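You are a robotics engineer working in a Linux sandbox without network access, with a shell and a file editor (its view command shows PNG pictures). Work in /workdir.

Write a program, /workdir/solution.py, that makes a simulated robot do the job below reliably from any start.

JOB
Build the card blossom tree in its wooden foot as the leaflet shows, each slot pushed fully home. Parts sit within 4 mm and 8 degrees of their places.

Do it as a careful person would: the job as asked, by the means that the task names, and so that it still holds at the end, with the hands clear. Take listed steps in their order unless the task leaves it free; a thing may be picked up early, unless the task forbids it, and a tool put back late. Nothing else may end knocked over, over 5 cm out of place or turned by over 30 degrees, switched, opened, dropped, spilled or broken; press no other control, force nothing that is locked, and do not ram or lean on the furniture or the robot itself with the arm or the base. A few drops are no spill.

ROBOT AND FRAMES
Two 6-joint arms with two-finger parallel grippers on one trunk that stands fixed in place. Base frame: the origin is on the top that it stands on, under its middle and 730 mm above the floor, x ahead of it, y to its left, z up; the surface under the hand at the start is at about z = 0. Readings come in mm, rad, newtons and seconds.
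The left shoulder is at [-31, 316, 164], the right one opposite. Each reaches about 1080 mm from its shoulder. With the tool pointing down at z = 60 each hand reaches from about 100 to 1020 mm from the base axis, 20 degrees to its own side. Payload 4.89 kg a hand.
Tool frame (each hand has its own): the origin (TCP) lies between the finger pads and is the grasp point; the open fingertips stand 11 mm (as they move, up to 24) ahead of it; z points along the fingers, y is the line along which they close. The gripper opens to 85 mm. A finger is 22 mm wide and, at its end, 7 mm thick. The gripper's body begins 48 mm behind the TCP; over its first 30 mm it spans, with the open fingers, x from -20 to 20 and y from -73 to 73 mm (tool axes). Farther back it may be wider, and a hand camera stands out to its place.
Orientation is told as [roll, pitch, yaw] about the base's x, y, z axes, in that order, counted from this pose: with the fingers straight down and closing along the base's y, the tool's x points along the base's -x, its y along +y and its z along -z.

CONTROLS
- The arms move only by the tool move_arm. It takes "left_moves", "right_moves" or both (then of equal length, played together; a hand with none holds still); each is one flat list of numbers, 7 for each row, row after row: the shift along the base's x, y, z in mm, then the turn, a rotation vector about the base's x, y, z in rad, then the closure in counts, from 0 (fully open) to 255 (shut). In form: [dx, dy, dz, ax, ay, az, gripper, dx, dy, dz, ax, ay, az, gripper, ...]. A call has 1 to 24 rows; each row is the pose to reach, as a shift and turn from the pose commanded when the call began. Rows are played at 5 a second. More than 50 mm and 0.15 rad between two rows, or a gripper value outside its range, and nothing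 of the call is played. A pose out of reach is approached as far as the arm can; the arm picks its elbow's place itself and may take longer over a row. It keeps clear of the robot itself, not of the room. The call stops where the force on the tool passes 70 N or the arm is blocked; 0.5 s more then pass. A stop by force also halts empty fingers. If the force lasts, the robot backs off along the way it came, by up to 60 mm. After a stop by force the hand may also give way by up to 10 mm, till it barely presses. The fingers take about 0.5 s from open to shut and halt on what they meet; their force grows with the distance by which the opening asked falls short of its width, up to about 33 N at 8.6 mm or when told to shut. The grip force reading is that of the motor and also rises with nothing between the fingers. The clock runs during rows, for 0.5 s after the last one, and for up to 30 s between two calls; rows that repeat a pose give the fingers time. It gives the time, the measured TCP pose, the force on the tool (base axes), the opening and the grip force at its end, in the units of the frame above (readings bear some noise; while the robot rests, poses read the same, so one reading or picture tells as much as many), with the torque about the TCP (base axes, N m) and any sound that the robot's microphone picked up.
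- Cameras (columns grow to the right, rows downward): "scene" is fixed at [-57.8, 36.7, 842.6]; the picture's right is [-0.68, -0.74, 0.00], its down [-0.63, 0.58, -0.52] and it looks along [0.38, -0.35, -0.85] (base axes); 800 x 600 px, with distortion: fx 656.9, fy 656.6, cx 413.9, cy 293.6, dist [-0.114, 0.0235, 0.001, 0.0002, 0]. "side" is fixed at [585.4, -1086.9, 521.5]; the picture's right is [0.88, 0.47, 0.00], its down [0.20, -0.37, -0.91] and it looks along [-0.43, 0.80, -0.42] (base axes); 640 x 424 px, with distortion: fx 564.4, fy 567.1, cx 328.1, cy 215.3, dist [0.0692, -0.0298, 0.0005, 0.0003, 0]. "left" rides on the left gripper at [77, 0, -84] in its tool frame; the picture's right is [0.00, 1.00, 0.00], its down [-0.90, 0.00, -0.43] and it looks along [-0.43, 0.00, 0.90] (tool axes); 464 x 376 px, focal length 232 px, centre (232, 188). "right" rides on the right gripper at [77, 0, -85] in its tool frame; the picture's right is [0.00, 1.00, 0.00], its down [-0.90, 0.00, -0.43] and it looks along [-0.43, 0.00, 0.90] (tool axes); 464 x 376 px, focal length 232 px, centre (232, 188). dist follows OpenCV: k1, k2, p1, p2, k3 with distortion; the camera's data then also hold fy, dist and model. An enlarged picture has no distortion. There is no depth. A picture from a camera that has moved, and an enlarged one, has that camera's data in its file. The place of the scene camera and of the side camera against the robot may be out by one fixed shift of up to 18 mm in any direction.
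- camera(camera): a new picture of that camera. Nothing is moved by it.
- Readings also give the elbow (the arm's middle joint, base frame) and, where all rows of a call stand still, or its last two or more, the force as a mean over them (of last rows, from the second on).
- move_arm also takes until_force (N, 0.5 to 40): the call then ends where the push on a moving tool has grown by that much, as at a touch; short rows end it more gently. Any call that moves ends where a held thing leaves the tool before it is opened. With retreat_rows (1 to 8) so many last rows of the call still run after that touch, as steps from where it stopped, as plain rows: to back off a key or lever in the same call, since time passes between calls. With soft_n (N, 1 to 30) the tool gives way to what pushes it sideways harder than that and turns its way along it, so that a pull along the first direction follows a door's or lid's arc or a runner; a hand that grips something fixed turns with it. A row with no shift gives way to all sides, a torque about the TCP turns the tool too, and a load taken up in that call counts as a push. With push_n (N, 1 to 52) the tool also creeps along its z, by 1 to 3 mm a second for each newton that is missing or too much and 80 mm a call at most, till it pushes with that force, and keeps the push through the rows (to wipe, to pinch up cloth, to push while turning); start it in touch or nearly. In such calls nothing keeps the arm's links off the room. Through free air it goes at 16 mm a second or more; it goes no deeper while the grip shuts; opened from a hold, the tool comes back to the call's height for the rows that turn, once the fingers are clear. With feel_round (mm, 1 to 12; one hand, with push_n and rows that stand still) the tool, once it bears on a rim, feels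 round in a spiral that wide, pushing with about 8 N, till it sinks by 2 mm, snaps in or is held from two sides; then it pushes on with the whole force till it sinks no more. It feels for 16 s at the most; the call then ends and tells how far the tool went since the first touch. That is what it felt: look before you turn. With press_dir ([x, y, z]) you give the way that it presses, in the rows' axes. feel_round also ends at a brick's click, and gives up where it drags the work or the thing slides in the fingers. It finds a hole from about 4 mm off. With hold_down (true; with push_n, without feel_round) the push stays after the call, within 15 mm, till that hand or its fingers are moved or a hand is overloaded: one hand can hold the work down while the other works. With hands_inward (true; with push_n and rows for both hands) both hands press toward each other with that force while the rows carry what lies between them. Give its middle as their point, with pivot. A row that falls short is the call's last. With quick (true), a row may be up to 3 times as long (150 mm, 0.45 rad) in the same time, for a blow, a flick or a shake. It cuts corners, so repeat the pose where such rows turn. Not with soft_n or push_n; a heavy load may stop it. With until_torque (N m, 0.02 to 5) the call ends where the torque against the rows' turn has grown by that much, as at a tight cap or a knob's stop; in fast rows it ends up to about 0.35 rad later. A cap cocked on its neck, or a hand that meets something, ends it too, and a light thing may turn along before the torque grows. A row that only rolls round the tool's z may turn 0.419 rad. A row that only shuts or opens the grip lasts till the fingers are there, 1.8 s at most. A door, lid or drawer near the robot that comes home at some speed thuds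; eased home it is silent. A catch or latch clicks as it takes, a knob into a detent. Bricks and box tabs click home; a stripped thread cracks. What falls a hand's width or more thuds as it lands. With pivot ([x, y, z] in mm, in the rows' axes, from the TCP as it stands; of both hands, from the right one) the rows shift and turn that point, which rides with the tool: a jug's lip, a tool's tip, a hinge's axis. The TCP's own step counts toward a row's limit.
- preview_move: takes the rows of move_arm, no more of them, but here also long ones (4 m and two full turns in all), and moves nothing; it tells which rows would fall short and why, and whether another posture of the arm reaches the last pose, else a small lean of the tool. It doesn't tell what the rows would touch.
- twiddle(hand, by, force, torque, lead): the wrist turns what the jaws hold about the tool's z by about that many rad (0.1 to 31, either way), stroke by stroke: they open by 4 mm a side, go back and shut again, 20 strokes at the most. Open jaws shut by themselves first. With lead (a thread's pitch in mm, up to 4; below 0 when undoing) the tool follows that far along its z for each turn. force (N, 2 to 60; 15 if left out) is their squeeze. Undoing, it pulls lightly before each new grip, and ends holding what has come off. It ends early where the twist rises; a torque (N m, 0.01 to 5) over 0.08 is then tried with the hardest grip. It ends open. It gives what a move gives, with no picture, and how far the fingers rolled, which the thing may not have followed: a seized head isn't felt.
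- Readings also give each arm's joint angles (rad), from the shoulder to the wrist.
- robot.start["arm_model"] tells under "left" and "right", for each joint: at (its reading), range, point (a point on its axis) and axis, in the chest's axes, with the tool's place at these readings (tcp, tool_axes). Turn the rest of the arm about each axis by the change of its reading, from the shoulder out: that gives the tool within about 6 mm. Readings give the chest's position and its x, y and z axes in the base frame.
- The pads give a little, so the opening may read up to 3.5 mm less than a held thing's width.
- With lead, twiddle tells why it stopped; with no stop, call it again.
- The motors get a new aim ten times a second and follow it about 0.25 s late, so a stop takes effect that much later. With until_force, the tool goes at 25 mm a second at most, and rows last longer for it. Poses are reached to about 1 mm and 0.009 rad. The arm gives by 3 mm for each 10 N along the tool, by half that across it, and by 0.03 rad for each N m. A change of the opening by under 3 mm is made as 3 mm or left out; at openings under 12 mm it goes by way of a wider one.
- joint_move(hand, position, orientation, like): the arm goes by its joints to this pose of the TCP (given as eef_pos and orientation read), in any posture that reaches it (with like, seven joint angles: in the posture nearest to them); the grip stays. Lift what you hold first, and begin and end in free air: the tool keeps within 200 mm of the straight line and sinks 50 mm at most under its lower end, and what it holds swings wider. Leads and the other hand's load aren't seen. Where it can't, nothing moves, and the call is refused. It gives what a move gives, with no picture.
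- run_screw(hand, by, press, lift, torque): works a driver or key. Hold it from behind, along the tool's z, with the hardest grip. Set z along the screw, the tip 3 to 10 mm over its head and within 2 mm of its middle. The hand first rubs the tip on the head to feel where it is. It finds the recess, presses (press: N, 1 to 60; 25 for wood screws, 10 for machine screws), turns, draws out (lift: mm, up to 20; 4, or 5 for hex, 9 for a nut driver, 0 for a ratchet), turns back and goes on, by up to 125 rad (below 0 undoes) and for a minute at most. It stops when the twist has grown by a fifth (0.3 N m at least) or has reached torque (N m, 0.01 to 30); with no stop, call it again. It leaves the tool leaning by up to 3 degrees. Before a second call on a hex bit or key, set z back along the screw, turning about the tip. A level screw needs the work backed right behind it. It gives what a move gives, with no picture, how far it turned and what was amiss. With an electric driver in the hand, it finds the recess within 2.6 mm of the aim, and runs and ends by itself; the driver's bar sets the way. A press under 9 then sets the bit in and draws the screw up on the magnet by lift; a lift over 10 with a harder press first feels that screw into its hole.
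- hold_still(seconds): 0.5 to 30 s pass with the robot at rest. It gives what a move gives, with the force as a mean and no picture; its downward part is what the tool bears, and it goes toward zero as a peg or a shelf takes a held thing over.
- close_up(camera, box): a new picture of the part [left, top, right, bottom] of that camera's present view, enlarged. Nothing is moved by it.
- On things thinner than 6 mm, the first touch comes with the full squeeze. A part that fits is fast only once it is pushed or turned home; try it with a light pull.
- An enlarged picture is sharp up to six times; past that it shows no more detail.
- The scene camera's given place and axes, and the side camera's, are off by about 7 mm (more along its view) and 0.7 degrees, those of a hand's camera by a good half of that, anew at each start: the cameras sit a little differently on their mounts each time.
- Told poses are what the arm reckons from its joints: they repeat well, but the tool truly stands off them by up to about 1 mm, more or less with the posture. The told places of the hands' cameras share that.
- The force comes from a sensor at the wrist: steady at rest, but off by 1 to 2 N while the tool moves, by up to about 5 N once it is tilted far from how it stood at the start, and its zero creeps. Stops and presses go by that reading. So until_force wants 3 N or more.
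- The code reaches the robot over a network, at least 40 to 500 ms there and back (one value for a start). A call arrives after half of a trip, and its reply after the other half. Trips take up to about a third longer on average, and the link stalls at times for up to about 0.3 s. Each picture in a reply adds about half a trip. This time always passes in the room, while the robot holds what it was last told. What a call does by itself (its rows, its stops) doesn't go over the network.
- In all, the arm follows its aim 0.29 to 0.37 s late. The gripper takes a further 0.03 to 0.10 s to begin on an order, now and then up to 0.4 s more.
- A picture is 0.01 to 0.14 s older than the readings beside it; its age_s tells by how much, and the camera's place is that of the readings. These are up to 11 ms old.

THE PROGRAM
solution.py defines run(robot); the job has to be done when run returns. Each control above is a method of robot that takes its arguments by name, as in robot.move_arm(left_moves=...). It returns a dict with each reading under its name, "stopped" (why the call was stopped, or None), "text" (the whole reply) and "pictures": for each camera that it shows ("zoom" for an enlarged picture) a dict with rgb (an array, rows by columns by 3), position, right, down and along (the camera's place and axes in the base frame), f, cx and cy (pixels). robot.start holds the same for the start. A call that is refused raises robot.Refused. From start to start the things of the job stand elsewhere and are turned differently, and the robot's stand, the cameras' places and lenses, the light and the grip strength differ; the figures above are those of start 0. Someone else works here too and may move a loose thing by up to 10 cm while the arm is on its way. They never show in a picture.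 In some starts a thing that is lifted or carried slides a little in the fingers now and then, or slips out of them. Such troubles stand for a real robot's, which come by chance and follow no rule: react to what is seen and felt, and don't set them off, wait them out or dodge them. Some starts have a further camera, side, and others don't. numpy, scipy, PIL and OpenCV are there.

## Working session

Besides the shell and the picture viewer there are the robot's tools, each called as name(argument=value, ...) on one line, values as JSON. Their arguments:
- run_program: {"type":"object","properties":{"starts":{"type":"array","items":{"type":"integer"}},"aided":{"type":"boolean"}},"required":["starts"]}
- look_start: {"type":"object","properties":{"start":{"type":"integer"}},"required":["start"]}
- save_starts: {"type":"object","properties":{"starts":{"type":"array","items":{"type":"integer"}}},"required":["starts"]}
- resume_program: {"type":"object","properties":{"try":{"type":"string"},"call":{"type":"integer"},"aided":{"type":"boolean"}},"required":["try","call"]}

Start 0 reads:
clock: 0.0
left_eef_pos: [386.7, -42.3, 348.6]
left_orientation: [-0.002, -0.002, 0.002]
left_contact_force: [0.0, 0.0, 0.0]
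left_ft_torque: [0.0, 0.0, 0.0]
left_width: 85.1
left_grip_force: 0.0
left_joint angles: [0.717, 0.134, 0.0, 1.422, 1.56, 1.571, 0.717]
left_elbow: [98.0, 377.1, 584.8]
right_eef_pos: [528.6, -611.6, 251.4]
right_orientation: [0.0, -0.002, 0.0]
right_contact_force: [0.0, 0.0, 0.0]
right_ft_torque: [0.0, 0.0, 0.0]
right_width: 85.1
right_grip_force: 0.1
right_joint angles: [-0.656, 0.017, 0.0, 1.799, 1.819, 1.571, -0.656]
right_elbow: [69.9, -419.0, 588.8]
chest position: [-0.0, -0.1, 164.1]
chest axes: [[1.0, 0.0004, 0.0], [-0.0004, 1.0, 0.0], [0.0, 0.0, 1.0]]
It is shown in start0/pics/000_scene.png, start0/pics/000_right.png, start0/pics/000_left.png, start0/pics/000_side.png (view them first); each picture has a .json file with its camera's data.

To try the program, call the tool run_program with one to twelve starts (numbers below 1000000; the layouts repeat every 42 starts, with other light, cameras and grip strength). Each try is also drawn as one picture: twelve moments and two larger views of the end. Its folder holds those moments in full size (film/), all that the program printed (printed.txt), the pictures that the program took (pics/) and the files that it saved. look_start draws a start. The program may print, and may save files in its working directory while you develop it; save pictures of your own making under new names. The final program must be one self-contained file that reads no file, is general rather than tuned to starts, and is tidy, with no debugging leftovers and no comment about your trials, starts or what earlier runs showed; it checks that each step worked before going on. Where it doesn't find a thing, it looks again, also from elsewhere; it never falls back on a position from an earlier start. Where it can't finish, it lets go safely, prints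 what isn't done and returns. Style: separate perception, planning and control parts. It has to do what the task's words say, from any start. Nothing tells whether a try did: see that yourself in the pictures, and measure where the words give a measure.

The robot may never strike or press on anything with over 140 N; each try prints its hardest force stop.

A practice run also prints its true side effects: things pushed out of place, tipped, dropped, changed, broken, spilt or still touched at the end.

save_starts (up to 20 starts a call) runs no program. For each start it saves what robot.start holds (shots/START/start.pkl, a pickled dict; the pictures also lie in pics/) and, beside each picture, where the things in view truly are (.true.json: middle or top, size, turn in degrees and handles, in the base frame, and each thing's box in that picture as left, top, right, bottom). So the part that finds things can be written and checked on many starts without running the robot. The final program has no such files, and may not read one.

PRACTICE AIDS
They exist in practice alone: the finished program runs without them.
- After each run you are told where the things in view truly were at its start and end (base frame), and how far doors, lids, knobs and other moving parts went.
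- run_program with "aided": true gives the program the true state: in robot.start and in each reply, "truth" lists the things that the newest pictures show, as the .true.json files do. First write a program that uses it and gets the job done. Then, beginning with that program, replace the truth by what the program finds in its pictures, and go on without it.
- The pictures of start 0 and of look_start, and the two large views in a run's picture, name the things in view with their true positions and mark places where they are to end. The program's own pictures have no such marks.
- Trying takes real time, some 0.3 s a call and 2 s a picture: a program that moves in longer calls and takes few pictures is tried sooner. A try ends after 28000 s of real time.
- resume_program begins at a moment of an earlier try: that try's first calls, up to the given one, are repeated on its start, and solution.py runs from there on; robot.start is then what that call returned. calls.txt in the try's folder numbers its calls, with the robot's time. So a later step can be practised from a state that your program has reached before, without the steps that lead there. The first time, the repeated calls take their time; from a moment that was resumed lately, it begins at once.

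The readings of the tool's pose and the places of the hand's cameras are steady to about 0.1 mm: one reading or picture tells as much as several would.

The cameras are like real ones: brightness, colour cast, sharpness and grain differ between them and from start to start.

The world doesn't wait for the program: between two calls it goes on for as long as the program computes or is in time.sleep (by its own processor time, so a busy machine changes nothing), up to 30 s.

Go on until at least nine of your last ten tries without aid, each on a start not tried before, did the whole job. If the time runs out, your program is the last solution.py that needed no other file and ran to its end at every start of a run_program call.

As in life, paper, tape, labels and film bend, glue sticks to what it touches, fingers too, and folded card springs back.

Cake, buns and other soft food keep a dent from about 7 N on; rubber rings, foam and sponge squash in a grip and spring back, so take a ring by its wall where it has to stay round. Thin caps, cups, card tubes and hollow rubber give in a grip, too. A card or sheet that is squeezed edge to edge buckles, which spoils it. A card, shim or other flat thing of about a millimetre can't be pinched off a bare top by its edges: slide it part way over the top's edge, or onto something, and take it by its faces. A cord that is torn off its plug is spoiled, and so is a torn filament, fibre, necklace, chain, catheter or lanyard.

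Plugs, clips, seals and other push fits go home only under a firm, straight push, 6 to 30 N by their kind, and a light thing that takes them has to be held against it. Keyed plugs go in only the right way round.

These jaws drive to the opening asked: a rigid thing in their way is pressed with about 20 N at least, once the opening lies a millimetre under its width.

```bash
cd /workdir; ls -laR . | head -60; cat start0/pics/*.json; nproc; free -g; python3 -V
```

```text
.:
total 16
drwxr-xr-x  4 agent agent 4096 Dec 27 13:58 .
drwxr-xr-x 22 root  root  4096 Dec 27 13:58 ..
drwxr-xr-x  2 agent agent 4096 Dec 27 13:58 pics
drwxr-xr-x  3 agent agent 4096 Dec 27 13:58 start0

./pics:
total 8
drwxr-xr-x 2 agent agent 4096 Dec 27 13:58 .
drwxr-xr-x 4 agent agent 4096 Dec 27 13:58 ..

./start0:
total 12
drwxr-xr-x 3 agent agent 4096 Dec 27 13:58 .
drwxr-xr-x 4 agent agent 4096 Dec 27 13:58 ..
drwxr-xr-x 2 agent agent 4096 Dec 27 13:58 pics

./start0/pics:
total 1484
drwxr-xr-x 2 agent agent   4096 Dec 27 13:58 .
drwxr-xr-x 3 agent agent   4096 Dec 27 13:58 ..
-rw-r--r-- 1 agent agent    194 Jan  1  1970 000_left.json
-rw-r--r-- 1 agent agent 250795 Jan  1  1970 000_left.png
-rw-r--r-- 1 agent agent    191 Jan  1  1970 000_right.json
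-rw-r--r-- 1 agent agent 209106 Jan  1  1970 000_right.png
-rw-r--r-- 1 agent agent    271 Jan  1  1970 000_scene.json
-rw-r--r-- 1 agent agent 661519 Jan  1  1970 000_scene.png
-rw-r--r-- 1 agent agent    273 Jan  1  1970 000_side.json
-rw-r--r-- 1 agent agent 364044 Jan  1  1970 000_side.png
{"position": [310.3, -41.7, 432.7], "right": [-0.0023, 1.0, -0.0014], "down": [0.9017, 0.0028, 0.4325], "along": [0.4325, -0.0003, -0.9017], "f": 232.0, "cx": 232.0, "cy": 188.0, "age_s": 0.043}{"position": [451.7, -611.2, 336.0], "right": [-0.0018, 1.0, -0.0], "down": [0.9021, 0.0016, 0.4315], "along": [0.4315, 0.0007, -0.9021], "f": 232.0, "cx": 232.0, "cy": 188.0, "age_s": 0.048}{"position": [-57.8, 36.7, 842.6], "right": [-0.6778, -0.7353, 0.0], "down": [-0.6273, 0.5782, -0.5217], "along": [0.3836, -0.3536, -0.8531], "f": 656.9, "cx": 413.9, "cy": 293.6, "fy": 656.6, "dist": [-0.114, 0.0235, 0.001, 0.0002, 0], "model": "radial", "age_s": 0.084}{"position": [585.4, -1086.9, 521.5], "right": [0.8825, 0.4704, 0.0], "down": [0.1972, -0.3699, -0.9079], "along": [-0.4271, 0.8012, -0.4192], "f": 564.4, "cx": 328.1, "cy": 215.3, "fy": 567.1, "dist": [0.0692, -0.0298, 0.0005, 0.0003, 0], "model": "radial", "age_s": 0.06}2
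               total        used        free      shared  buff/cache   available
Mem:               3           0           3           0           0           3
Swap:              0           0           0
Python 3.13.15
```

View /workdir/start0/pics/000_scene.png

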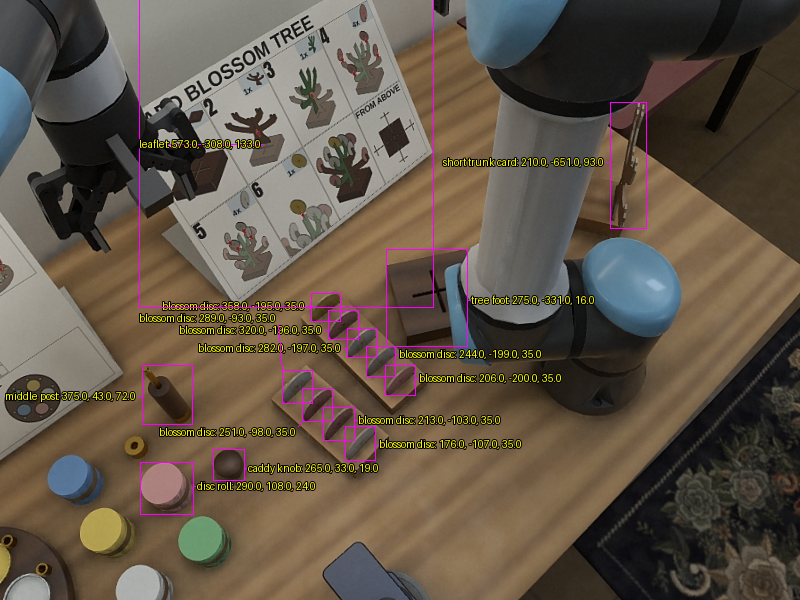

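View /workdir/start0/pics/000_right.png

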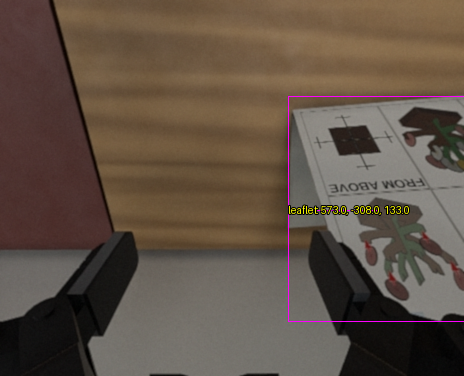

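View /workdir/start0/pics/000_left.png

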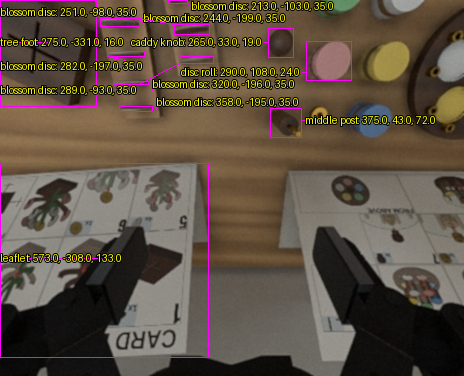

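View /workdir/start0/pics/000_side.png

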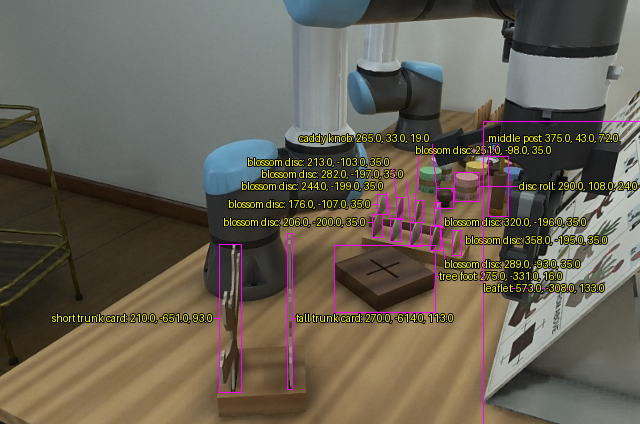

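save_starts(starts=[0,1,2,3,4,5,6,7,8,9,10,11,12,13,14,15,16,17,18,19])

```text
shots/0: start.pkl, pics/000_scene.true.json, pics/000_right.true.json, pics/000_left.true.json, pics/000_side.true.json
shots/1: start.pkl, pics/000_scene.true.json, pics/000_right.true.json, pics/000_left.true.json, pics/000_side.true.json
shots/2: start.pkl, pics/000_scene.true.json, pics/000_right.true.json, pics/000_left.true.json, pics/000_side.true.json
shots/3: start.pkl, pics/000_scene.true.json, pics/000_right.true.json, pics/000_left.true.json, pics/000_side.true.json
shots/4: start.pkl, pics/000_scene.true.json, pics/000_right.true.json, pics/000_left.true.json, pics/000_side.true.json
shots/5: start.pkl, pics/000_scene.true.json, pics/000_right.true.json, pics/000_left.true.json, pics/000_side.true.json
shots/6: start.pkl, pics/000_scene.true.json, pics/000_right.true.json, pics/000_left.true.json, pics/000_side.true.json
shots/7: start.pkl, pics/000_scene.true.json, pics/000_right.true.json, pics/000_left.true.json, pics/000_side.true.json
shots/8: start.pkl, pics/000_scene.true.json, pics/000_right.true.json, pics/000_left.true.json, pics/000_side.true.json
shots/9: start.pkl, pics/000_scene.true.json, pics/000_right.true.json, pics/000_left.true.json, pics/000_side.true.json
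shots/10: start.pkl, pics/000_scene.true.json, pics/000_right.true.json, pics/000_left.true.json, pics/000_side.true.json
shots/11: start.pkl, pics/000_scene.true.json, pics/000_right.true.json, pics/000_left.true.json, pics/000_side.true.json
shots/12: start.pkl, pics/000_scene.true.json, pics/000_right.true.json, pics/000_left.true.json, pics/000_side.true.json
shots/13: start.pkl, pics/000_scene.true.json, pics/000_right.true.json, pics/000_left.true.json, pics/000_side.true.json
shots/14: start.pkl, pics/000_scene.true.json, pics/000_right.true.json, pics/000_left.true.json, pics/000_side.true.json
shots/15: start.pkl, pics/000_scene.true.json, pics/000_right.true.json, pics/000_left.true.json, pics/000_side.true.json
shots/16: start.pkl, pics/000_scene.true.json, pics/000_right.true.json, pics/000_left.true.json, pics/000_side.true.json
shots/17: start.pkl, pics/000_scene.true.json, pics/000_right.true.json, pics/000_left.true.json, pics/000_side.true.json
shots/18: start.pkl, pics/000_scene.true.json, pics/000_right.true.json, pics/000_left.true.json, pics/000_side.true.json
shots/19: start.pkl, pics/000_scene.true.json, pics/000_right.true.json, pics/000_left.true.json, pics/000_side.true.json
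```

save_starts(starts=[20,21,22,23,24,25,26,27,28,29,30,31,32,33,34,35,36,37,38,39])

```text
shots/20: start.pkl, pics/000_scene.true.json, pics/000_right.true.json, pics/000_left.true.json, pics/000_side.true.json
shots/21: start.pkl, pics/000_scene.true.json, pics/000_right.true.json, pics/000_left.true.json, pics/000_side.true.json
shots/22: start.pkl, pics/000_scene.true.json, pics/000_right.true.json, pics/000_left.true.json, pics/000_side.true.json
shots/23: start.pkl, pics/000_scene.true.json, pics/000_right.true.json, pics/000_left.true.json, pics/000_side.true.json
shots/24: start.pkl, pics/000_scene.true.json, pics/000_right.true.json, pics/000_left.true.json, pics/000_side.true.json
shots/25: start.pkl, pics/000_scene.true.json, pics/000_right.true.json, pics/000_left.true.json, pics/000_side.true.json
shots/26: start.pkl, pics/000_scene.true.json, pics/000_right.true.json, pics/000_left.true.json, pics/000_side.true.json
shots/27: start.pkl, pics/000_scene.true.json, pics/000_right.true.json, pics/000_left.true.json, pics/000_side.true.json
shots/28: start.pkl, pics/000_scene.true.json, pics/000_right.true.json, pics/000_left.true.json, pics/000_side.true.json
shots/29: start.pkl, pics/000_scene.true.json, pics/000_right.true.json, pics/000_left.true.json, pics/000_side.true.json
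shots/30: start.pkl, pics/000_scene.true.json, pics/000_right.true.json, pics/000_left.true.json, pics/000_side.true.json
shots/31: start.pkl, pics/000_scene.true.json, pics/000_right.true.json, pics/000_left.true.json, pics/000_side.true.json
shots/32: start.pkl, pics/000_scene.true.json, pics/000_right.true.json, pics/000_left.true.json, pics/000_side.true.json
shots/33: start.pkl, pics/000_scene.true.json, pics/000_right.true.json, pics/000_left.true.json, pics/000_side.true.json
shots/34: start.pkl, pics/000_scene.true.json, pics/000_right.true.json, pics/000_left.true.json, pics/000_side.true.json
shots/35: start.pkl, pics/000_scene.true.json, pics/000_right.true.json, pics/000_left.true.json, pics/000_side.true.json
start 36: the simulator could not run this start; take another
shots/37: start.pkl, pics/000_scene.true.json, pics/000_right.true.json, pics/000_left.true.json, pics/000_side.true.json
shots/38: start.pkl, pics/000_scene.true.json, pics/000_right.true.json, pics/000_left.true.json, pics/000_side.true.json
shots/39: start.pkl, pics/000_scene.true.json, pics/000_right.true.json, pics/000_left.true.json, pics/000_side.true.json
```

```bash
cd /workdir; ls -R shots/0; cat shots/0/pics/000_scene.true.json; echo; cat shots/0/pics/000_side.true.json; python3 -c "
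import pickle
d=pickle.load(open('shots/0/start.pkl','rb'))
for k,v in d.items():
    if k=='pictures':
        for c,p in v.items(): print(c,{a:(b.shape if a=='rgb' else b) for a,b in p.items()})
    else: print(k,v)
"; pip list 2>/dev/null
```

```text
shots/0:
pics
start.pkl

shots/0/pics:
000_left.json
000_left.png
000_left.true.json
000_right.json
000_right.png
000_right.true.json
000_scene.json
000_scene.png
000_scene.true.json
000_side.json
000_side.png
000_side.true.json
{"time_s": 0.0, "things": [{"name": "tree foot", "centre": [275.0, -331.0, 16.0], "size": [120.0, 120.0, 32.0], "yaw": 63.0, "tilt": 0, "foot_top_z": [0.0, 32.0], "box": [386, 249, 467, 346]}, {"name": "short trunk card", "centre": [210.0, -651.0, 93.0], "size": [236.0, 3.0, 165.0], "yaw": -58.0, "tilt": 1, "foot_top_z": [10.0, 175.0], "box": [610, 102, 646, 228]}, {"name": "tall trunk card", "centre": [270.0, -614.0, 113.0], "size": [236.0, 3.0, 205.0], "yaw": -58.0, "tilt": 1, "foot_top_z": [10.0, 215.0]}, {"name": "blossom disc", "centre": [206.0, -200.0, 35.0], "size": [50.0, 3.0, 50.0], "yaw": -88.0, "tilt": 0, "foot_top_z": [10.0, 60.0], "box": [385, 365, 415, 395]}, {"name": "blossom disc", "centre": [244.0, -199.0, 35.0], "size": [50.0, 3.0, 50.0], "yaw": -88.0, "tilt": 0, "foot_top_z": [10.0, 60.0], "box": [366, 346, 395, 376]}, {"name": "blossom disc", "centre": [282.0, -197.0, 35.0], "size": [50.0, 3.0, 50.0], "yaw": -88.0, "tilt": 0, "foot_top_z": [10.0, 60.0], "box": [347, 328, 376, 357]}, {"name": "blossom disc", "centre": [320.0, -196.0, 35.0], "size": [50.0, 3.0, 50.0], "yaw": -88.0, "tilt": 0, "foot_top_z": [10.0, 60.0], "box": [328, 310, 358, 339]}, {"name": "blossom disc", "centre": [358.0, -195.0, 35.0], "size": [50.0, 3.0, 50.0], "yaw": -88.0, "tilt": 0, "foot_top_z": [10.0,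 60.0], "box": [311, 293, 340, 321]}, {"name": "blossom disc", "centre": [176.0, -107.0, 35.0], "size": [50.0, 3.0, 50.0], "yaw": -83.0, "tilt": 0, "foot_top_z": [10.0, 60.0], "box": [345, 426, 375, 460]}, {"name": "blossom disc", "centre": [213.0, -103.0, 35.0], "size": [50.0, 3.0, 50.0], "yaw": -83.0, "tilt": 0, "foot_top_z": [10.0, 60.0], "box": [323, 407, 354, 440]}, {"name": "blossom disc", "centre": [251.0, -98.0, 35.0], "size": [50.0, 3.0, 50.0], "yaw": -83.0, "tilt": 0, "foot_top_z": [10.0, 60.0], "box": [302, 388, 332, 421]}, {"name": "blossom disc", "centre": [289.0, -93.0, 35.0], "size": [50.0, 3.0, 50.0], "yaw": -83.0, "tilt": 0, "foot_top_z": [10.0, 60.0], "box": [282, 370, 312, 403]}, {"name": "middle post", "centre": [375.0, 43.0, 72.0], "size": [28.0, 28.0, 143.0], "yaw": 90.0, "tilt": 0, "foot_top_z": [0.0, 143.0], "box": [142, 365, 192, 424]}, {"name": "leaflet", "centre": [573.0, -308.0, 133.0], "size": [420.0, 193.0, 265.0], "yaw": -86.0, "tilt": 0, "foot_top_z": [0.0, 265.0], "box": [139, -22, 433, 307]}, {"name": "caddy knob", "centre": [265.0, 33.0, 19.0], "size": [36.0, 36.0, 37.0], "yaw": 90.0, "tilt": 0, "foot_top_z": [0.0, 37.0], "box": [213, 449, 244, 480]}, {"name": "disc roll", "centre": [290.0, 108.0, 24.0], "size": [50.0, 50.0, 48.0], "yaw": 90.0, "tilt": 0, "foot_top_z": [0.0, 48.0], "box": [140, 462, 193, 514]}]}
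{"time_s": 0.0, "things": [{"name": "tree foot", "centre": [275.0, -331.0, 16.0], "size": [120.0, 120.0, 32.0], "yaw": 63.0, "tilt": 0, "foot_top_z": [0.0, 32.0], "box": [334, 245, 435, 312]}, {"name": "short trunk card", "centre": [210.0, -651.0, 93.0], "size": [236.0, 3.0, 165.0], "yaw": -58.0, "tilt": 1, "foot_top_z": [10.0, 175.0], "box": [219, 244, 241, 392]}, {"name": "tall trunk card", "centre": [270.0, -614.0, 113.0], "size": [236.0, 3.0, 205.0], "yaw": -58.0, "tilt": 1, "foot_top_z": [10.0, 215.0], "box": [287, 233, 292, 389]}, {"name": "blossom disc", "centre": [206.0, -200.0, 35.0], "size": [50.0, 3.0, 50.0], "yaw": -88.0, "tilt": 0, "foot_top_z": [10.0, 60.0], "box": [372, 214, 382, 237]}, {"name": "blossom disc", "centre": [244.0, -199.0, 35.0], "size": [50.0, 3.0, 50.0], "yaw": -88.0, "tilt": 0, "foot_top_z": [10.0, 60.0], "box": [390, 218, 401, 241]}, {"name": "blossom disc", "centre": [282.0, -197.0, 35.0], "size": [50.0, 3.0, 50.0], "yaw": -88.0, "tilt": 0, "foot_top_z": [10.0, 60.0], "box": [410, 222, 421, 246]}, {"name": "blossom disc", "centre": [320.0, -196.0, 35.0], "size": [50.0, 3.0, 50.0], "yaw": -88.0, "tilt": 0, "foot_top_z": [10.0, 60.0], "box": [430, 226, 440, 250]}, {"name": "blossom disc", "centre": [358.0, -195.0, 35.0], "size": [50.0, 3.0, 50.0], "yaw": -88.0, "tilt": 0, "foot_top_z": [10.0, 60.0], "box": [452, 230, 461, 255]}, {"name": "blossom disc", "centre": [176.0, -107.0, 35.0], "size": [50.0, 3.0, 50.0], "yaw": -83.0, "tilt": 0, "foot_top_z": [10.0, 60.0], "box": [377, 194, 386, 214]}, {"name": "blossom disc", "centre": [213.0, -103.0, 35.0], "size": [50.0, 3.0, 50.0], "yaw": -83.0, "tilt": 0, "foot_top_z": [10.0, 60.0], "box": [396, 197, 403, 219]}, {"name": "blossom disc", "centre": [251.0, -98.0, 35.0], "size": [50.0, 3.0, 50.0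], "yaw": -83.0, "tilt": 0, "foot_top_z": [10.0, 60.0], "box": [415, 200, 422, 222]}, {"name": "blossom disc", "centre": [289.0, -93.0, 35.0], "size": [50.0, 3.0, 50.0], "yaw": -83.0, "tilt": 0, "foot_top_z": [10.0, 60.0], "box": [434, 202, 440, 225]}, {"name": "middle post", "centre": [375.0, 43.0, 72.0], "size": [28.0, 28.0, 143.0], "yaw": 90.0, "tilt": 0, "foot_top_z": [0.0, 143.0], "box": [488, 156, 508, 216]}, {"name": "leaflet", "centre": [573.0, -308.0, 133.0], "size": [420.0, 193.0, 265.0], "yaw": -86.0, "tilt": 0, "foot_top_z": [0.0, 265.0], "box": [483, 121, 661, 436]}, {"name": "caddy knob", "centre": [265.0, 33.0, 19.0], "size": [36.0, 36.0, 37.0], "yaw": 90.0, "tilt": 0, "foot_top_z": [0.0, 37.0], "box": [436, 188, 453, 208]}, {"name": "disc roll", "centre": [290.0, 108.0, 24.0], "size": [50.0, 50.0, 48.0], "yaw": 90.0, "tilt": 0, "foot_top_z": [0.0, 48.0], "box": [454, 172, 479, 201]}]}stopped None
text clock: 0.0
left_eef_pos: [386.7, -42.3, 348.6]
left_orientation: [-0.002, -0.002, 0.002]
left_contact_force: [0.0, 0.0, 0.0]
left_ft_torque: [0.0, 0.0, 0.0]
left_width: 85.1
left_grip_force: 0.0
left_joint angles: [0.717, 0.134, 0.0, 1.422, 1.56, 1.571, 0.717]
left_elbow: [98.0, 377.1, 584.8]
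right_eef_pos: [528.6, -611.6, 251.4]
right_orientation: [0.0, -0.002, 0.0]
right_contact_force: [0.0, 0.0, 0.0]
right_ft_torque: [0.0, 0.0, 0.0]
right_width: 85.1
right_grip_force: 0.1
right_joint angles: [-0.656, 0.017, 0.0, 1.799, 1.819, 1.571, -0.656]
right_elbow: [69.9, -419.0, 588.8]
chest position: [-0.0, -0.1, 164.1]
chest axes: [[1.0, 0.0004, 0.0], [-0.0004, 1.0, 0.0], [0.0, 0.0, 1.0]]
clock 0.0
left_eef_pos [386.7, -42.3, 348.6]
left_orientation [-0.002, -0.002, 0.002]
left_contact_force [0.0, 0.0, 0.0]
left_ft_torque [0.0, 0.0, 0.0]
left_width 85.1
left_grip_force 0.0
left_joint angles [0.717, 0.134, 0.0, 1.422, 1.56, 1.571, 0.717]
left_elbow [98.0, 377.1, 584.8]
right_eef_pos [528.6, -611.6, 251.4]
right_orientation [0.0, -0.002, 0.0]
right_contact_force [0.0, 0.0, 0.0]
right_ft_torque [0.0, 0.0, 0.0]
right_width 85.1
right_grip_force 0.1
right_joint angles [-0.656, 0.017, 0.0, 1.799, 1.819, 1.571, -0.656]
right_elbow [69.9, -419.0, 588.8]
chest position [-0.0, -0.1, 164.1]
chest axes [[1.0, 0.0004, 0.0], [-0.0004, 1.0, 0.0], [0.0, 0.0, 1.0]]
scene {'position': array([-57.8,  36.7, 842.6]), 'right': array([-0.6778, -0.7353,  0.    ]), 'down': array([-0.6273,  0.5782, -0.5217]), 'along': array([ 0.3836, -0.3536, -0.8531]), 'f': 656.9, 'cx': 413.9, 'cy': 293.6, 'fy': 656.6, 'dist': array([-0.114 ,  0.0235,  0.001 ,  0.0002,  0.    ]), 'model': 'radial', 'age_s': 0.084, 'rgb': (600, 800, 3)}
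right {'position': array([ 451.7, -611.2,  336. ]), 'right': array([-0.0018,  1.    , -0.    ]), 'down': array([0.9021, 0.0016, 0.4315]), 'along': array([ 4.315e-01,  7.000e-04, -9.021e-01]), 'f': 232.0, 'cx': 232.0, 'cy': 188.0, 'age_s': 0.048, 'rgb': (376, 464, 3)}
left {'position': array([310.3, -41.7, 432.7]), 'right': array([-0.0023,  1.    , -0.0014]), 'down': array([0.9017, 0.0028, 0.4325]), 'along': array([ 4.325e-01, -3.000e-04, -9.017e-01]), 'f': 232.0, 'cx': 232.0, 'cy': 188.0, 'age_s': 0.043, 'rgb': (376, 464, 3)}
side {'position': array([  585.4, -1086.9,   521.5]), 'right': array([0.8825, 0.4704, 0.    ]), 'down': array([ 0.1972, -0.3699, -0.9079]), 'along': array([-0.4271,  0.8012, -0.4192]), 'f': 564.4, 'cx': 328.1, 'cy': 215.3, 'fy': 567.1, 'dist': array([ 0.0692, -0.0298,  0.0005,  0.0003,  0.    ]), 'model': 'radial', 'age_s': 0.06, 'rgb': (424, 640, 3)}
arm_model {'left': {'at': [0.71681, 0.13509, 0.0, 1.42262, 1.56102, 1.57097, 0.7175], 'range': [[-2.96706, 2.96706], [-1.65806, 1.95477], [0.0, 0.0], [0.03491, 2.86234], [-1.15192, 4.76475], [-2.96706, 2.96706], [-3.05433, 3.05433]], 'point': [[60.0, 420.0, 0.0], [-30.7, 316.0, 0.0], [-30.7, 316.0, 0.0], [98.5, 377.1, 421.2], [394.0, 119.6, 426.3], [310.6, 23.9, 426.3], [386.2, -42.1, 326.6]], 'axis': [[0.0, 0.0, -1.0], [0.657, 0.7539, 0.0], [0.0, 0.0, 0.0], [0.657, 0.7539, 0.0], [-0.657, -0.7539, 0.0], [0.7539, -0.657, 0.0033], [-0.0026, 0.002, 1.0]], 'slides': [False, False, False, False, False, False, False], 'tcp': [386.6, -42.3, 184.6], 'tool_axes': [[-1.0, -0.0006, -0.0026], [-0.0006, 1.0, -0.002], [0.0026, -0.002, -1.0]]}, 'right': {'at': [-0.65659, 0.01745, 0.0, 1.79961, 1.81881, 1.57045, -0.65642], 'range': [[-2.96706, 2.96706], [-1.65806, 1.95477], [0.0, 0.0], [0.03491, 2.86234], [-1.15192, 4.76475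], [-2.96706, 2.96706], [-3.05433, 3.05433]], 'point': [[60.0, -420.0, 0.0], [144.2, -310.7, 0.0], [144.2, -310.7, 0.0], [70.1, -419.0, 425.0], [371.3, -651.0, 329.4], [448.8, -550.4, 329.4], [528.2, -611.6, 229.6]], 'axis': [[0.0, 0.0, 1.0], [0.6104, 0.7921, 0.0], [0.0, 0.0, 0.0], [0.6104, 0.7921, 0.0], [-0.6104, -0.7921, 0.0], [-0.7921, 0.6104, -0.0018], [0.0016, -0.0009, -1.0]], 'slides': [False, False, False, False, False, False, False], 'tcp': [528.4, -611.7, 87.6], 'tool_axes': [[-1.0, 0.0001, -0.0016], [0.0001, 1.0, -0.0009], [0.0016, -0.0009, -1.0]]}}
```

save_starts(starts=[40,41,42,78,43,44])

```text
shots/40: start.pkl, pics/000_scene.true.json, pics/000_right.true.json, pics/000_left.true.json, pics/000_side.true.json
shots/41: start.pkl, pics/000_scene.true.json, pics/000_right.true.json, pics/000_left.true.json, pics/000_side.true.json
shots/42: start.pkl, pics/000_scene.true.json, pics/000_right.true.json, pics/000_left.true.json, pics/000_side.true.json
start 78: the simulator could not run this start; take another
shots/43: start.pkl, pics/000_scene.true.json, pics/000_right.true.json, pics/000_left.true.json, pics/000_side.true.json
shots/44: start.pkl, pics/000_scene.true.json, pics/000_right.true.json, pics/000_left.true.json, pics/000_side.true.json
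```

```bash
cd /workdir; cat > summ.py <<'E'
import json,glob,pickle,os
for s in sorted(int(x) for x in os.listdir('shots')):
    if not os.path.exists(f'shots/{s}/start.pkl'): continue
    th={}
    for f in glob.glob(f'shots/{s}/pics/*.true.json'):
        for t in json.load(open(f))['things']:
            th[(t['name'],tuple(t['centre']))]=t
    d=pickle.load(open(f'shots/{s}/start.pkl','rb'))
    print('==',s,list(d['pictures']),d['left_eef_pos'],d['right_eef_pos'],d['chest position'], d['pictures']['scene']['position'], d['pictures'].get('side',{}).get('position'))
    discs=[t for t in th.values() if t['name']=='blossom disc']
    for t in th.values():
        if t['name'] in('tree foot','short trunk card','tall trunk card','leaflet'): print('  ',t['name'],t['centre'],t['size'],t['yaw'],t['tilt'])
    print('   discs',len(discs),[(t['centre'][0],t['centre'][1],t['yaw']) for t in discs])
    print('   other',set(t['name'] for t in th.values())-{'tree foot','short trunk card','tall trunk card','leaflet','blossom disc'})
E
python3 summ.py | head -150 | cut -c1-330; python3 -m pip list 2>/dev/null; which gcc g++ cc
```

```text
== 0 ['scene', 'right', 'left', 'side'] [386.7, -42.3, 348.6] [528.6, -611.6, 251.4] [-0.0, -0.1, 164.1] [-57.8  36.7 842.6] [  585.4 -1086.9   521.5]
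   tree foot [275.0, -331.0, 16.0] [120.0, 120.0, 32.0] 63.0 0
   short trunk card [210.0, -651.0, 93.0] [236.0, 3.0, 165.0] -58.0 1
   tall trunk card [270.0, -614.0, 113.0] [236.0, 3.0, 205.0] -58.0 1
   leaflet [573.0, -308.0, 133.0] [420.0, 193.0, 265.0] -86.0 0
   discs 9 [(206.0, -200.0, -88.0), (244.0, -199.0, -88.0), (282.0, -197.0, -88.0), (320.0, -196.0, -88.0), (358.0, -195.0, -88.0), (176.0, -107.0, -83.0), (213.0, -103.0, -83.0), (251.0, -98.0, -83.0), (289.0, -93.0, -83.0)]
   other {'caddy knob', 'disc roll', 'middle post'}
== 1 ['scene', 'right', 'left', 'side'] [474.0, -18.8, 273.0] [463.8, -615.4, 257.5] [0.1, 0.1, 164.1] [-234.2  152.1  756. ] [601.3 795.7 528.2]
   tree foot [304.0, -311.0, 16.0] [120.0, 120.0, 32.0] 22.0 0
   short trunk card [201.0, -545.0, 93.0] [236.0, 3.0, 165.0] -87.0 1
   tall trunk card [271.0, -540.0, 113.0] [236.0, 3.0, 205.0] -87.0 1
   leaflet [548.0, -108.0, 133.0] [420.0, 193.0, 265.0] -89.0 0
   discs 9 [(241.0, -84.0, -100.0), (279.0, -91.0, -100.0), (316.0, -98.0, -100.0), (353.0, -105.0, -100.0), (391.0, -112.0, -100.0), (178.0, 36.0, -77.0), (215.0, 44.0, -77.0), (252.0, 53.0, -77.0), (289.0, 61.0, -77.0)]
   other {'blossom rack', 'trunk stand', 'middle post'}
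== 2 ['scene', 'right', 'left', 'side'] [466.8, -85.1, 263.8] [513.1, -282.1, 263.2] [0.1, -0.1, 164.1] [  521.1 -1261.    863.8] [-528.5  564.1  455.9]
   tree foot [205.0, -332.0, 16.0] [120.0, 120.0, 32.0] -21.0 0
   short trunk card [279.0, -546.0, 93.0] [236.0, 3.0, 165.0] -90.0 1
   tall trunk card [349.0, -545.0, 113.0] [236.0, 3.0, 205.0] -90.0 1
   leaflet [508.0, -371.0, 133.0] [420.0, 193.0, 265.0] -84.0 0
   discs 9 [(74.0, -174.0, -74.0), (110.0, -164.0, -74.0), (147.0, -154.0, -74.0), (184.0, -143.0, -74.0), (220.0, -133.0, -74.0), (296.0, -92.0, -78.0), (333.0, -84.0, -78.0), (370.0, -76.0, -78.0), (407.0, -68.0, -78.0)]
   other {'brass collar', 'middle post', 'blossom rack'}
== 3 ['scene', 'right', 'left', 'side'] [561.0, -14.3, 322.0] [466.9, -514.2, 328.3] [-0.0, -0.1, 163.9] [ 437.9 -962.8  673.2] [123.5 526.  414. ]
   tree foot [278.0, -303.0, 16.0] [120.0, 120.0, 32.0] 61.0 0
   short trunk card [292.0, -526.0, 93.0] [236.0, 3.0, 165.0] -101.0 1
   tall trunk card [361.0, -539.0, 113.0] [236.0, 3.0, 205.0] -101.0 1
   leaflet [568.0, -250.0, 133.0] [420.0, 193.0, 265.0] -100.0 0
   discs 9 [(199.0, -136.0, -66.0), (234.0, -121.0, -66.0), (269.0, -105.0, -66.0), (303.0, -90.0, -66.0), (338.0, -74.0, -66.0), (321.0, 42.0, -92.0), (359.0, 41.0, -92.0), (397.0, 39.0, -92.0), (435.0, 38.0, -92.0)]
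   other {'trunk stand', 'middle post', 'blossom rack'}
== 4 ['scene', 'right', 'left', 'side'] [386.5, -43.6, 316.2] [513.2, -281.9, 315.7] [0.1, -0.0, 164.0] [-203.1  219.4  627.5] [272.6 483.  302.6]
   tree foot [149.0, -272.0, 16.0] [120.0, 120.0, 32.0] -15.0 0
   short trunk card [206.0, -459.0, 93.0] [236.0, 3.0, 165.0] -126.0 1
   tall trunk card [263.0, -501.0, 113.0] [236.0, 3.0, 205.0] -126.0 1
   leaflet [475.0, -181.0, 133.0] [420.0, 193.0, 265.0] -90.0 0
   discs 9 [(179.0, -127.0, -95.0), (217.0, -130.0, -95.0), (255.0, -134.0, -95.0), (293.0, -137.0, -95.0), (331.0, -140.0, -95.0), (194.0, -18.0, -89.0), (232.0, -18.0, -89.0), (270.0, -17.0, -89.0), (308.0, -17.0, -89.0)]
   other {'blossom rack', 'middle post'}
== 5 ['scene', 'right', 'left', 'side'] [383.6, -63.0, 354.6] [422.7, -475.3, 347.7] [-0.0, 0.1, 163.9] [-211.4  391.  1110.8] [ 22.5 527.1 316.5]
   tree foot [259.0, -337.0, 16.0] [120.0, 120.0, 32.0] 120.0 0
   short trunk card [290.0, -592.0, 93.0] [236.0, 3.0, 165.0] -116.0 1
   tall trunk card [354.0, -623.0, 113.0] [236.0, 3.0, 205.0] -116.0 1
   leaflet [522.0, -334.0, 133.0] [420.0, 193.0, 265.0] -90.0 0
   discs 9 [(192.0, -135.0, -95.0), (229.0, -139.0, -95.0), (267.0, -142.0, -95.0), (305.0, -146.0, -95.0), (343.0, -149.0, -95.0), (336.0, -27.0, -63.0), (370.0, -10.0, -63.0), (403.0, 7.0, -63.0), (437.0, 24.0, -63.0)]
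   other {'blossom rack', 'middle post'}
== 6 ['scene', 'right', 'left', 'side'] [560.5, -22.2, 329.9] [445.1, -510.7, 348.5] [-0.0, -0.1, 164.1] [250.1 154.  927.9] [-112.7 -806.4  929.7]
   tree foot [286.0, -362.0, 16.0] [120.0, 120.0, 32.0] -53.0 0
   short trunk card [171.0, -645.0, 93.0] [236.0, 3.0, 165.0] -121.0 1
   tall trunk card [232.0, -681.0, 113.0] [236.0, 3.0, 205.0] -121.0 1
   leaflet [530.0, -405.0, 133.0] [420.0, 193.0, 265.0] -91.0 0
   leaflet [574.0, 283.0, 133.0] [420.0, 193.0, 265.0] -90.0 0
   discs 9 [(226.0, -215.0, -78.0), (264.0, -208.0, -78.0), (301.0, -200.0, -78.0), (338.0, -192.0, -78.0), (375.0, -184.0, -78.0), (218.0, -47.0, -101.0), (255.0, -55.0, -101.0), (292.0, -62.0, -101.0), (330.0, -70.0, -101.0)]
   other {'disc roll', 'middle post'}
== 7 ['scene', 'right', 'left', 'side'] [471.8, -51.5, 298.8] [342.2, -519.4, 281.4] [-0.1, -0.1, 164.0] [-244.1  213.   703.6] [379.8 497.2 440. ]
   tree foot [352.0, -270.0, 16.0] [120.0, 120.0, 32.0] 101.0 0
   short trunk card [289.0, -503.0, 93.0] [236.0, 3.0, 165.0] -62.0 1
   tall trunk card [351.0, -470.0, 113.0] [236.0, 3.0, 205.0] -62.0 1
   leaflet [564.0, -312.0, 133.0] [420.0, 193.0, 265.0] -91.0 0
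   discs 9 [(159.0, -116.0, -100.0), (196.0, -123.0, -100.0), (234.0, -130.0, -100.0), (271.0, -137.0, -100.0), (309.0, -143.0, -100.0), (276.0, -11.0, -56.0), (307.0, 11.0, -56.0), (338.0, 32.0, -56.0), (370.0, 54.0, -56.0)]
   other {'blossom rack', 'trunk stand', 'middle post'}
== 8 ['scene', 'right', 'left', 'side'] [473.4, -37.9, 256.3] [432.6, -536.6, 337.3] [0.1, -0.1, 163.9] [  356.8 -1064.3   645.7] [ 56.3 421.4 464.4]
   tree foot [241.0, -356.0, 16.0] [120.0, 120.0, 32.0] 25.0 0
   short trunk card [345.0, -622.0, 93.0] [236.0, 3.0, 165.0] -82.0 1
   tall trunk card [414.0, -611.0, 113.0] [236.0, 3.0, 205.0] -82.0 1
   leaflet [577.0, -175.0, 133.0] [420.0, 193.0, 265.0] -85.0 0
   discs 9 [(236.0, -137.0, -116.0), (270.0, -154.0, -116.0), (304.0, -171.0, -116.0), (338.0, -187.0, -116.0), (373.0, -204.0, -116.0), (275.0, -5.0, -106.0), (312.0, -16.0, -106.0), (349.0, -26.0, -106.0), (385.0, -36.0, -106.0)]
   other {'blossom rack', 'middle post'}
== 9 ['scene', 'right', 'left', 'side'] [526.5, 194.3, 353.1] [585.4, -246.6, 338.0] [0.1, -0.2, 164.0] [  374.9 -1003.7   659.2] [ 23.8 698.8 406.3]
   tree foot [332.0, -148.0, 16.0] [120.0, 120.0, 32.0] -17.0 0
   short trunk card [307.0, -472.0, 93.0] [236.0, 3.0, 165.0] -87.0 1
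   tall trunk card [377.0, -469.0, 113.0] [236.0, 3.0, 205.0] -87.0 1
   leaflet [564.0, -24.0, 133.0] [420.0, 193.0, 265.0] -94.0 0
   discs 9 [(115.0, 28.0, -91.0), (153.0, 27.0, -91.0), (191.0, 27.0, -91.0), (229.0, 26.0, -91.0), (267.0, 25.0, -91.0), (283.0, 163.0, -97.0), (321.0, 159.0, -97.0), (358.0, 154.0, -97.0), (396.0, 150.0, -97.0)]
   other {'blossom rack', 'brass collar', 'middle post'}
== 10 ['scene', 'right', 'left', 'side'] [560.8, -0.3, 304.1] [466.1, -592.1, 349.6] [0.1, -0.2, 164.1] [-202.9  276.2  701.4] [265.9 558.6 365.3]
   tree foot [256.0, -250.0, 16.0] [120.0, 120.0, 32.0] 108.0 0
   short trunk card [283.0, -564.0, 93.0] [236.0, 3.0, 165.0] -119.0 1
   tall trunk card [344.0, -599.0, 113.0] [236.0, 3.0, 205.0] -119.0 1
   leaflet [560.0, -281.0, 133.0] [420.0, 193.0, 265.0] -93.0 0
   discs 9 [(152.0, -112.0, -92.0), (190.0, -113.0, -92.0), (228.0, -114.0, -92.0), (266.0, -115.0, -92.0), (304.0, -116.0, -92.0), (314.0, 4.0, -74.0), (351.0, 14.0, -74.0), (387.0, 25.0, -74.0), (423.0, 36.0, -74.0)]
   other {'blossom rack', 'trunk stand', 'middle post'}
== 11 ['scene', 'right', 'left', 'side'] [566.3, 200.3, 340.3] [496.7, -260.2, 301.5] [-0.0, -0.0, 163.9] [389.5 362.2 937.8] [211.2 710.6 458.1]
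   tree foot [315.0, -150.0, 16.0] [120.0, 120.0, 32.0] -93.0 0
   short trunk card [380.0, -431.0, 93.0] [236.0, 3.0, 165.0] -99.0 1
   tall trunk card [450.0, -441.0, 113.0] [236.0, 3.0, 205.0] -99.0 1
   leaflet [584.0, -52.0, 133.0] [420.0, 193.0, 265.0] -96.0 0
   leaflet [574.0, 483.0, 133.0] [420.0, 193.0, 265.0] -90.0 0
   discs 9 [(212.0, -2.0, -91.0), (250.0, -3.0, -91.0), (288.0, -4.0, -91.0), (326.0, -5.0, -91.0), (364.0, -5.0, -91.0), (293.0, 137.0, -84.0), (331.0, 141.0, -84.0), (369.0, 144.0, -84.0), (407.0, 148.0, -84.0)]
   other {'trunk stand', 'middle post'}
== 12 ['scene', 'right', 'left', 'side'] [470.1, -64.8, 256.3] [425.8, -502.3, 309.5] [-0.0, 0.0, 164.1] [ 15.2 178.1 886.2] [ 28.8 538.1 341.2]
   tree foot [268.0, -319.0, 16.0] [120.0, 120.0, 32.0] 112.0 0
   short trunk card [214.0, -565.0, 93.0] [236.0, 3.0, 165.0] -95.0 1
   tall trunk card [284.0, -572.0, 113.0] [236.0, 3.0, 205.0] -95.0 1
   leaflet [559.0, -231.0, 133.0] [420.0, 193.0, 265.0] -103.0 0
   discs 9 [(197.0, -107.0, -79.0), (235.0, -100.0, -79.0), (272.0, -92.0, -79.0), (309.0, -85.0, -79.0), (346.0, -78.0, -79.0), (264.0, 53.0, -90.0), (302.0, 53.0, -90.0), (340.0, 53.0, -90.0), (378.0, 53.0, -90.0)]
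   other {'blossom rack', 'middle post'}
== 13 ['scene', 'right', 'left', 'side'] [600.6, 60.3, 287.9] [502.1, -403.3, 290.8] [0.0, 0.0, 164.0] [ 327.4 -859.9  622.5] [ 69.4 637.6 430.1]
   tree foot [165.0, -227.0, 16.0] [120.0, 120.0, 32.0] 88.0 0
   short trunk card [307.0, -352.0, 93.0] [236.0, 3.0, 165.0] -92.0 1
   tall trunk card [378.0, -355.0, 113.0] [236.0, 3.0, 205.0] -92.0 1
   leaflet [554.0, -155.0, 133.0] [420.0, 193.0, 265.0] -99.0 0
   discs 9 [(153.0, 4.0, -102.0), (191.0, -5.0, -102.0), (228.0, -13.0, -102.0), (265.0, -21.0, -102.0), (302.0, -29.0, -102.0), (268.0, 140.0, -82.0), (306.0, 146.0, -82.0), (343.0, 151.0, -82.0), (381.0, 157.0, -82.0)]
   other {'blossom rack', 'trunk stand', 'middle post'}
== 14 ['scene', 'right', 'left', 'side'] [513.5, 226.5, 323.3] [527.4, -192.2, 345.0] [0.0, -0.1, 164.2] [ 194.  -766.3  812.1] [ 68.4 755.8 363.4]
   tree foot [144.0, -157.0, 16.0] [120.0, 120.0, 32.0] 13.0 0
   short trunk card [296.0, -373.0, 93.0] [236.0, 3.0, 165.0] -93.0 1
   tall trunk card [367.0, -376.0, 113.0] [236.0, 3.0, 205.0] -93.0 1
   leaflet [535.0, -79.0, 133.0] [420.0, 193.0, 265.0] -94.0 0
   discs 9 [(222.0, 35.0, -106.0), (259.0, 25.0, -106.0), (296.0, 14.0, -106.0), (332.0, 4.0, -106.0), (369.0, -6.0, -106.0), (256.0, 238.0, -91.0), (294.0, 238.0, -91.0), (332.0, 238.0, -91.0), (370.0, 237.0, -91.0)]
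   other {'blossom rack', 'brass collar', 'middle post'}
== 15 ['scene', 'right', 'left', 'side'] [576.5, 410.7, 301.6] [557.6, -64.0, 277.1] [-0.1, -0.1, 164.0] [410.3 570.3 932.2] [ 151.6 -861.6  513.5]
   tree foot [357.0, -18.0, 16.0] [120.0, 120.0, 32.0] -152.0 0
   short trunk card [190.0, -282.0, 93.0] [236.0, 3.0, 165.0] -62.0 1
   tall trunk card [252.0, -249.0, 113.0] [236.0, 3.0, 205.0] -62.0 1
   leaflet [579.0, -31.0, 133.0] [420.0, 193.0, 265.0] -85.0 0
   leaflet [574.0, 583.0, 133.0] [420.0, 193.0, 265.0] -90.0 0
   discs 9 [(243.0, 116.0, -89.0), (281.0, 117.0, -89.0), (319.0, 118.0, -89.0), (357.0, 119.0, -89.0), (395.0, 120.0, -89.0), (178.0, 220.0, -77.0), (215.0, 228.0, -77.0), (253.0, 237.0, -77.0), (290.0, 245.0, -77.0)]
   other {'disc roll', 'middle post'}
== 16 ['scene', 'right', 'left', 'side'] [537.1, 162.0, 310.9] [660.4, -445.2, 306.2] [-0.1, -0.0, 164.1] [  448.  -1247.2   844.6] [  19.6  -65.5 1017.4]
   tree foot [305.0, -175.0, 16.0] [120.0, 120.0, 32.0] -6.0 0
   short trunk card [265.0, -469.0, 93.0] [236.0, 3.0, 165.0] -81.0 1
   tall trunk card [334.0, -458.0, 113.0] [236.0, 3.0, 205.0] -81.0 1
   leaflet [544.0, -203.0, 133.0] [420.0, 193.0, 265.0] -90.0 0
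   discs 9 [(187.0, -18.0, -75.0), (223.0, -8.0, -75.0), (260.0, 2.0, -75.0), (297.0, 12.0, -75.0), (333.0, 22.0, -75.0), (334.0, 108.0, -89.0), (372.0, 109.0, -89.0), (410.0, 110.0, -89.0), (448.0, 111.0, -89.0)]
   other {'blossom rack', 'brass collar', 'middle post'}
== 17 ['scene', 'right', 'left', 'side'] [539.5, 151.0, 298.8] [482.0, -287.1, 346.5] [0.1, 0.2, 164.1] [-86.  195.4 896.7] [   73.6 -1049.1   484.3]
   tree foot [341.0, -159.0, 16.0] [120.0, 120.0, 32.0] -46.0 0
   short trunk card [321.0, -487.0, 93.0] [236.0, 3.0, 165.0] -75.0 1
   tall trunk card [389.0, -469.0, 113.0] [236.0, 3.0, 205.0] -75.0 1
   leaflet [590.0, -139.0, 133.0] [420.0, 193.0, 265.0] -84.0 0
   discs 9 [(275.0, 10.0, -98.0), (313.0, 4.0, -98.0), (350.0, -1.0, -98.0), (388.0, -7.0, -98.0), (425.0, -12.0, -98.0), (220.0, 120.0, -100.0), (258.0, 113.0, -100.0), (295.0, 106.0, -100.0), (332.0, 99.0, -100.0)]
   other {'blossom rack', 'brass collar', 'middle post'}
== 18 ['scene', 'right', 'left', 'side'] [576.6, 146.4, 288.6] [633.3, -323.2, 304.5] [-0.1, 0.3, 164.0] [ -21.8 -795.9  666.5] [ -166.5 -1604.7   744.5]
   tree foot [368.0, -151.0, 16.0] [120.0, 120.0, 32.0] -164.0 0
   short trunk card [220.0, -415.0, 93.0] [236.0, 3.0, 165.0] -82.0 1
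   tall trunk card [290.0, -405.0, 113.0] [236.0, 3.0, 205.0] -82.0 1
   leaflet [602.0, -101.0, 133.0] [420.0, 193.0, 265.0] -84.0 0
   discs 9 [(296.0, 21.0, -94.0), (334.0, 18.0, -94.0), (372.0, 15.0, -94.0), (410.0, 12.0, -94.0), (448.0, 9.0, -94.0), (318.0, 109.0, -91.0), (356.0, 108.0, -91.0), (394.0, 108.0, -91.0), (432.0, 107.0, -91.0)]
   other {'blossom rack', 'middle post'}
== 19 ['scene', 'right', 'left', 'side'] [558.2, 57.2, 305.8] [526.5, -413.0, 344.7] [-0.0, 0.2, 164.0] [-245.7  286.5  756.3] [254.5 653.8 405.5]
   tree foot [104.0, -165.0, 16.0] [120.0, 120.0, 32.0] -49.0 0
   short trunk card [226.0, -395.0, 93.0] [236.0, 3.0, 165.0] -116.0 1
   tall trunk card [290.0, -426.0, 113.0] [236.0, 3.0, 205.0] -116.0 1
   leaflet [580.0, -156.0, 133.0] [420.0, 193.0, 265.0] -79.0 0
   discs 9 [(213.0, -10.0, -82.0), (251.0, -5.0, -82.0), (288.0, 1.0, -82.0), (326.0, 6.0, -82.0), (363.0, 12.0, -82.0), (143.0, 139.0, -85.0), (180.0, 142.0, -85.0), (218.0, 145.0, -85.0), (256.0, 148.0, -85.0)]
   other {'blossom rack', 'trunk stand', 'middle post'}
== 20 ['scene', 'right', 'left', 'side'] [472.5, -47.3, 295.0] [313.0, -785.4, 355.4] [-0.1, 0.1, 164.1] [-362.5  443.   824.9] [  371.1 -1269.7   323.7]
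   tree foot [364.0, -454.0, 16.0] [120.0, 120.0, 32.0] 60.0 0
   short trunk card [134.0, -649.0, 93.0] [236.0, 3.0, 165.0] -85.0 1
   tall trunk card [204.0, -643.0, 113.0] [236.0, 3.0, 205.0] -85.0 1
   discs 9 [(240.0, -316.0, -89.0), (278.0, -315.0, -89.0), (316.0, -315.0, -89.0), (354.0, -314.0, -89.0), (392.0, -314.0, -89.0), (330.0, -151.0, -120.0), (363.0, -170.0, -120.0), (396.0, -189.0, -120.0), (429.0, -207.0, -120.0)]
   other {'blossom rack', 'brass collar', 'disc roll', 'middle post'}
== 21 ['scene', 'right', 'left', 'side'] [527.9, 380.8, 331.0] [549.2, -114.8, 279.5] [-0.1, 0.1, 163.9] [  83.3 -713.5  722. ] [ 498.6 -846.8  325.6]Traceback (most recent call last):
  File "/workdir/summ.py", line 13, in <module>
    print('   discs',len(discs),[(t['centre'][0],t['centre'][1],t['yaw']) for t in discs])
    ~~~~~^^^^^^^^^^^^^^^^^^^^^^^^^^^^^^^^^^^^^^^^^^^^^^^^^^^^^^^^^^^^^^^^^^^^^^^^^^^^^^^^^
BrokenPipeError: [Errno 32] Broken pipe
which: no gcc in (/usr/local/sbin:/usr/local/bin:/usr/sbin:/usr/bin:/sbin:/bin)
which: no g++ in (/usr/local/sbin:/usr/local/bin:/usr/sbin:/usr/bin:/sbin:/bin)
which: no cc in (/usr/local/sbin:/usr/local/bin:/usr/sbin:/usr/bin:/sbin:/bin)
```

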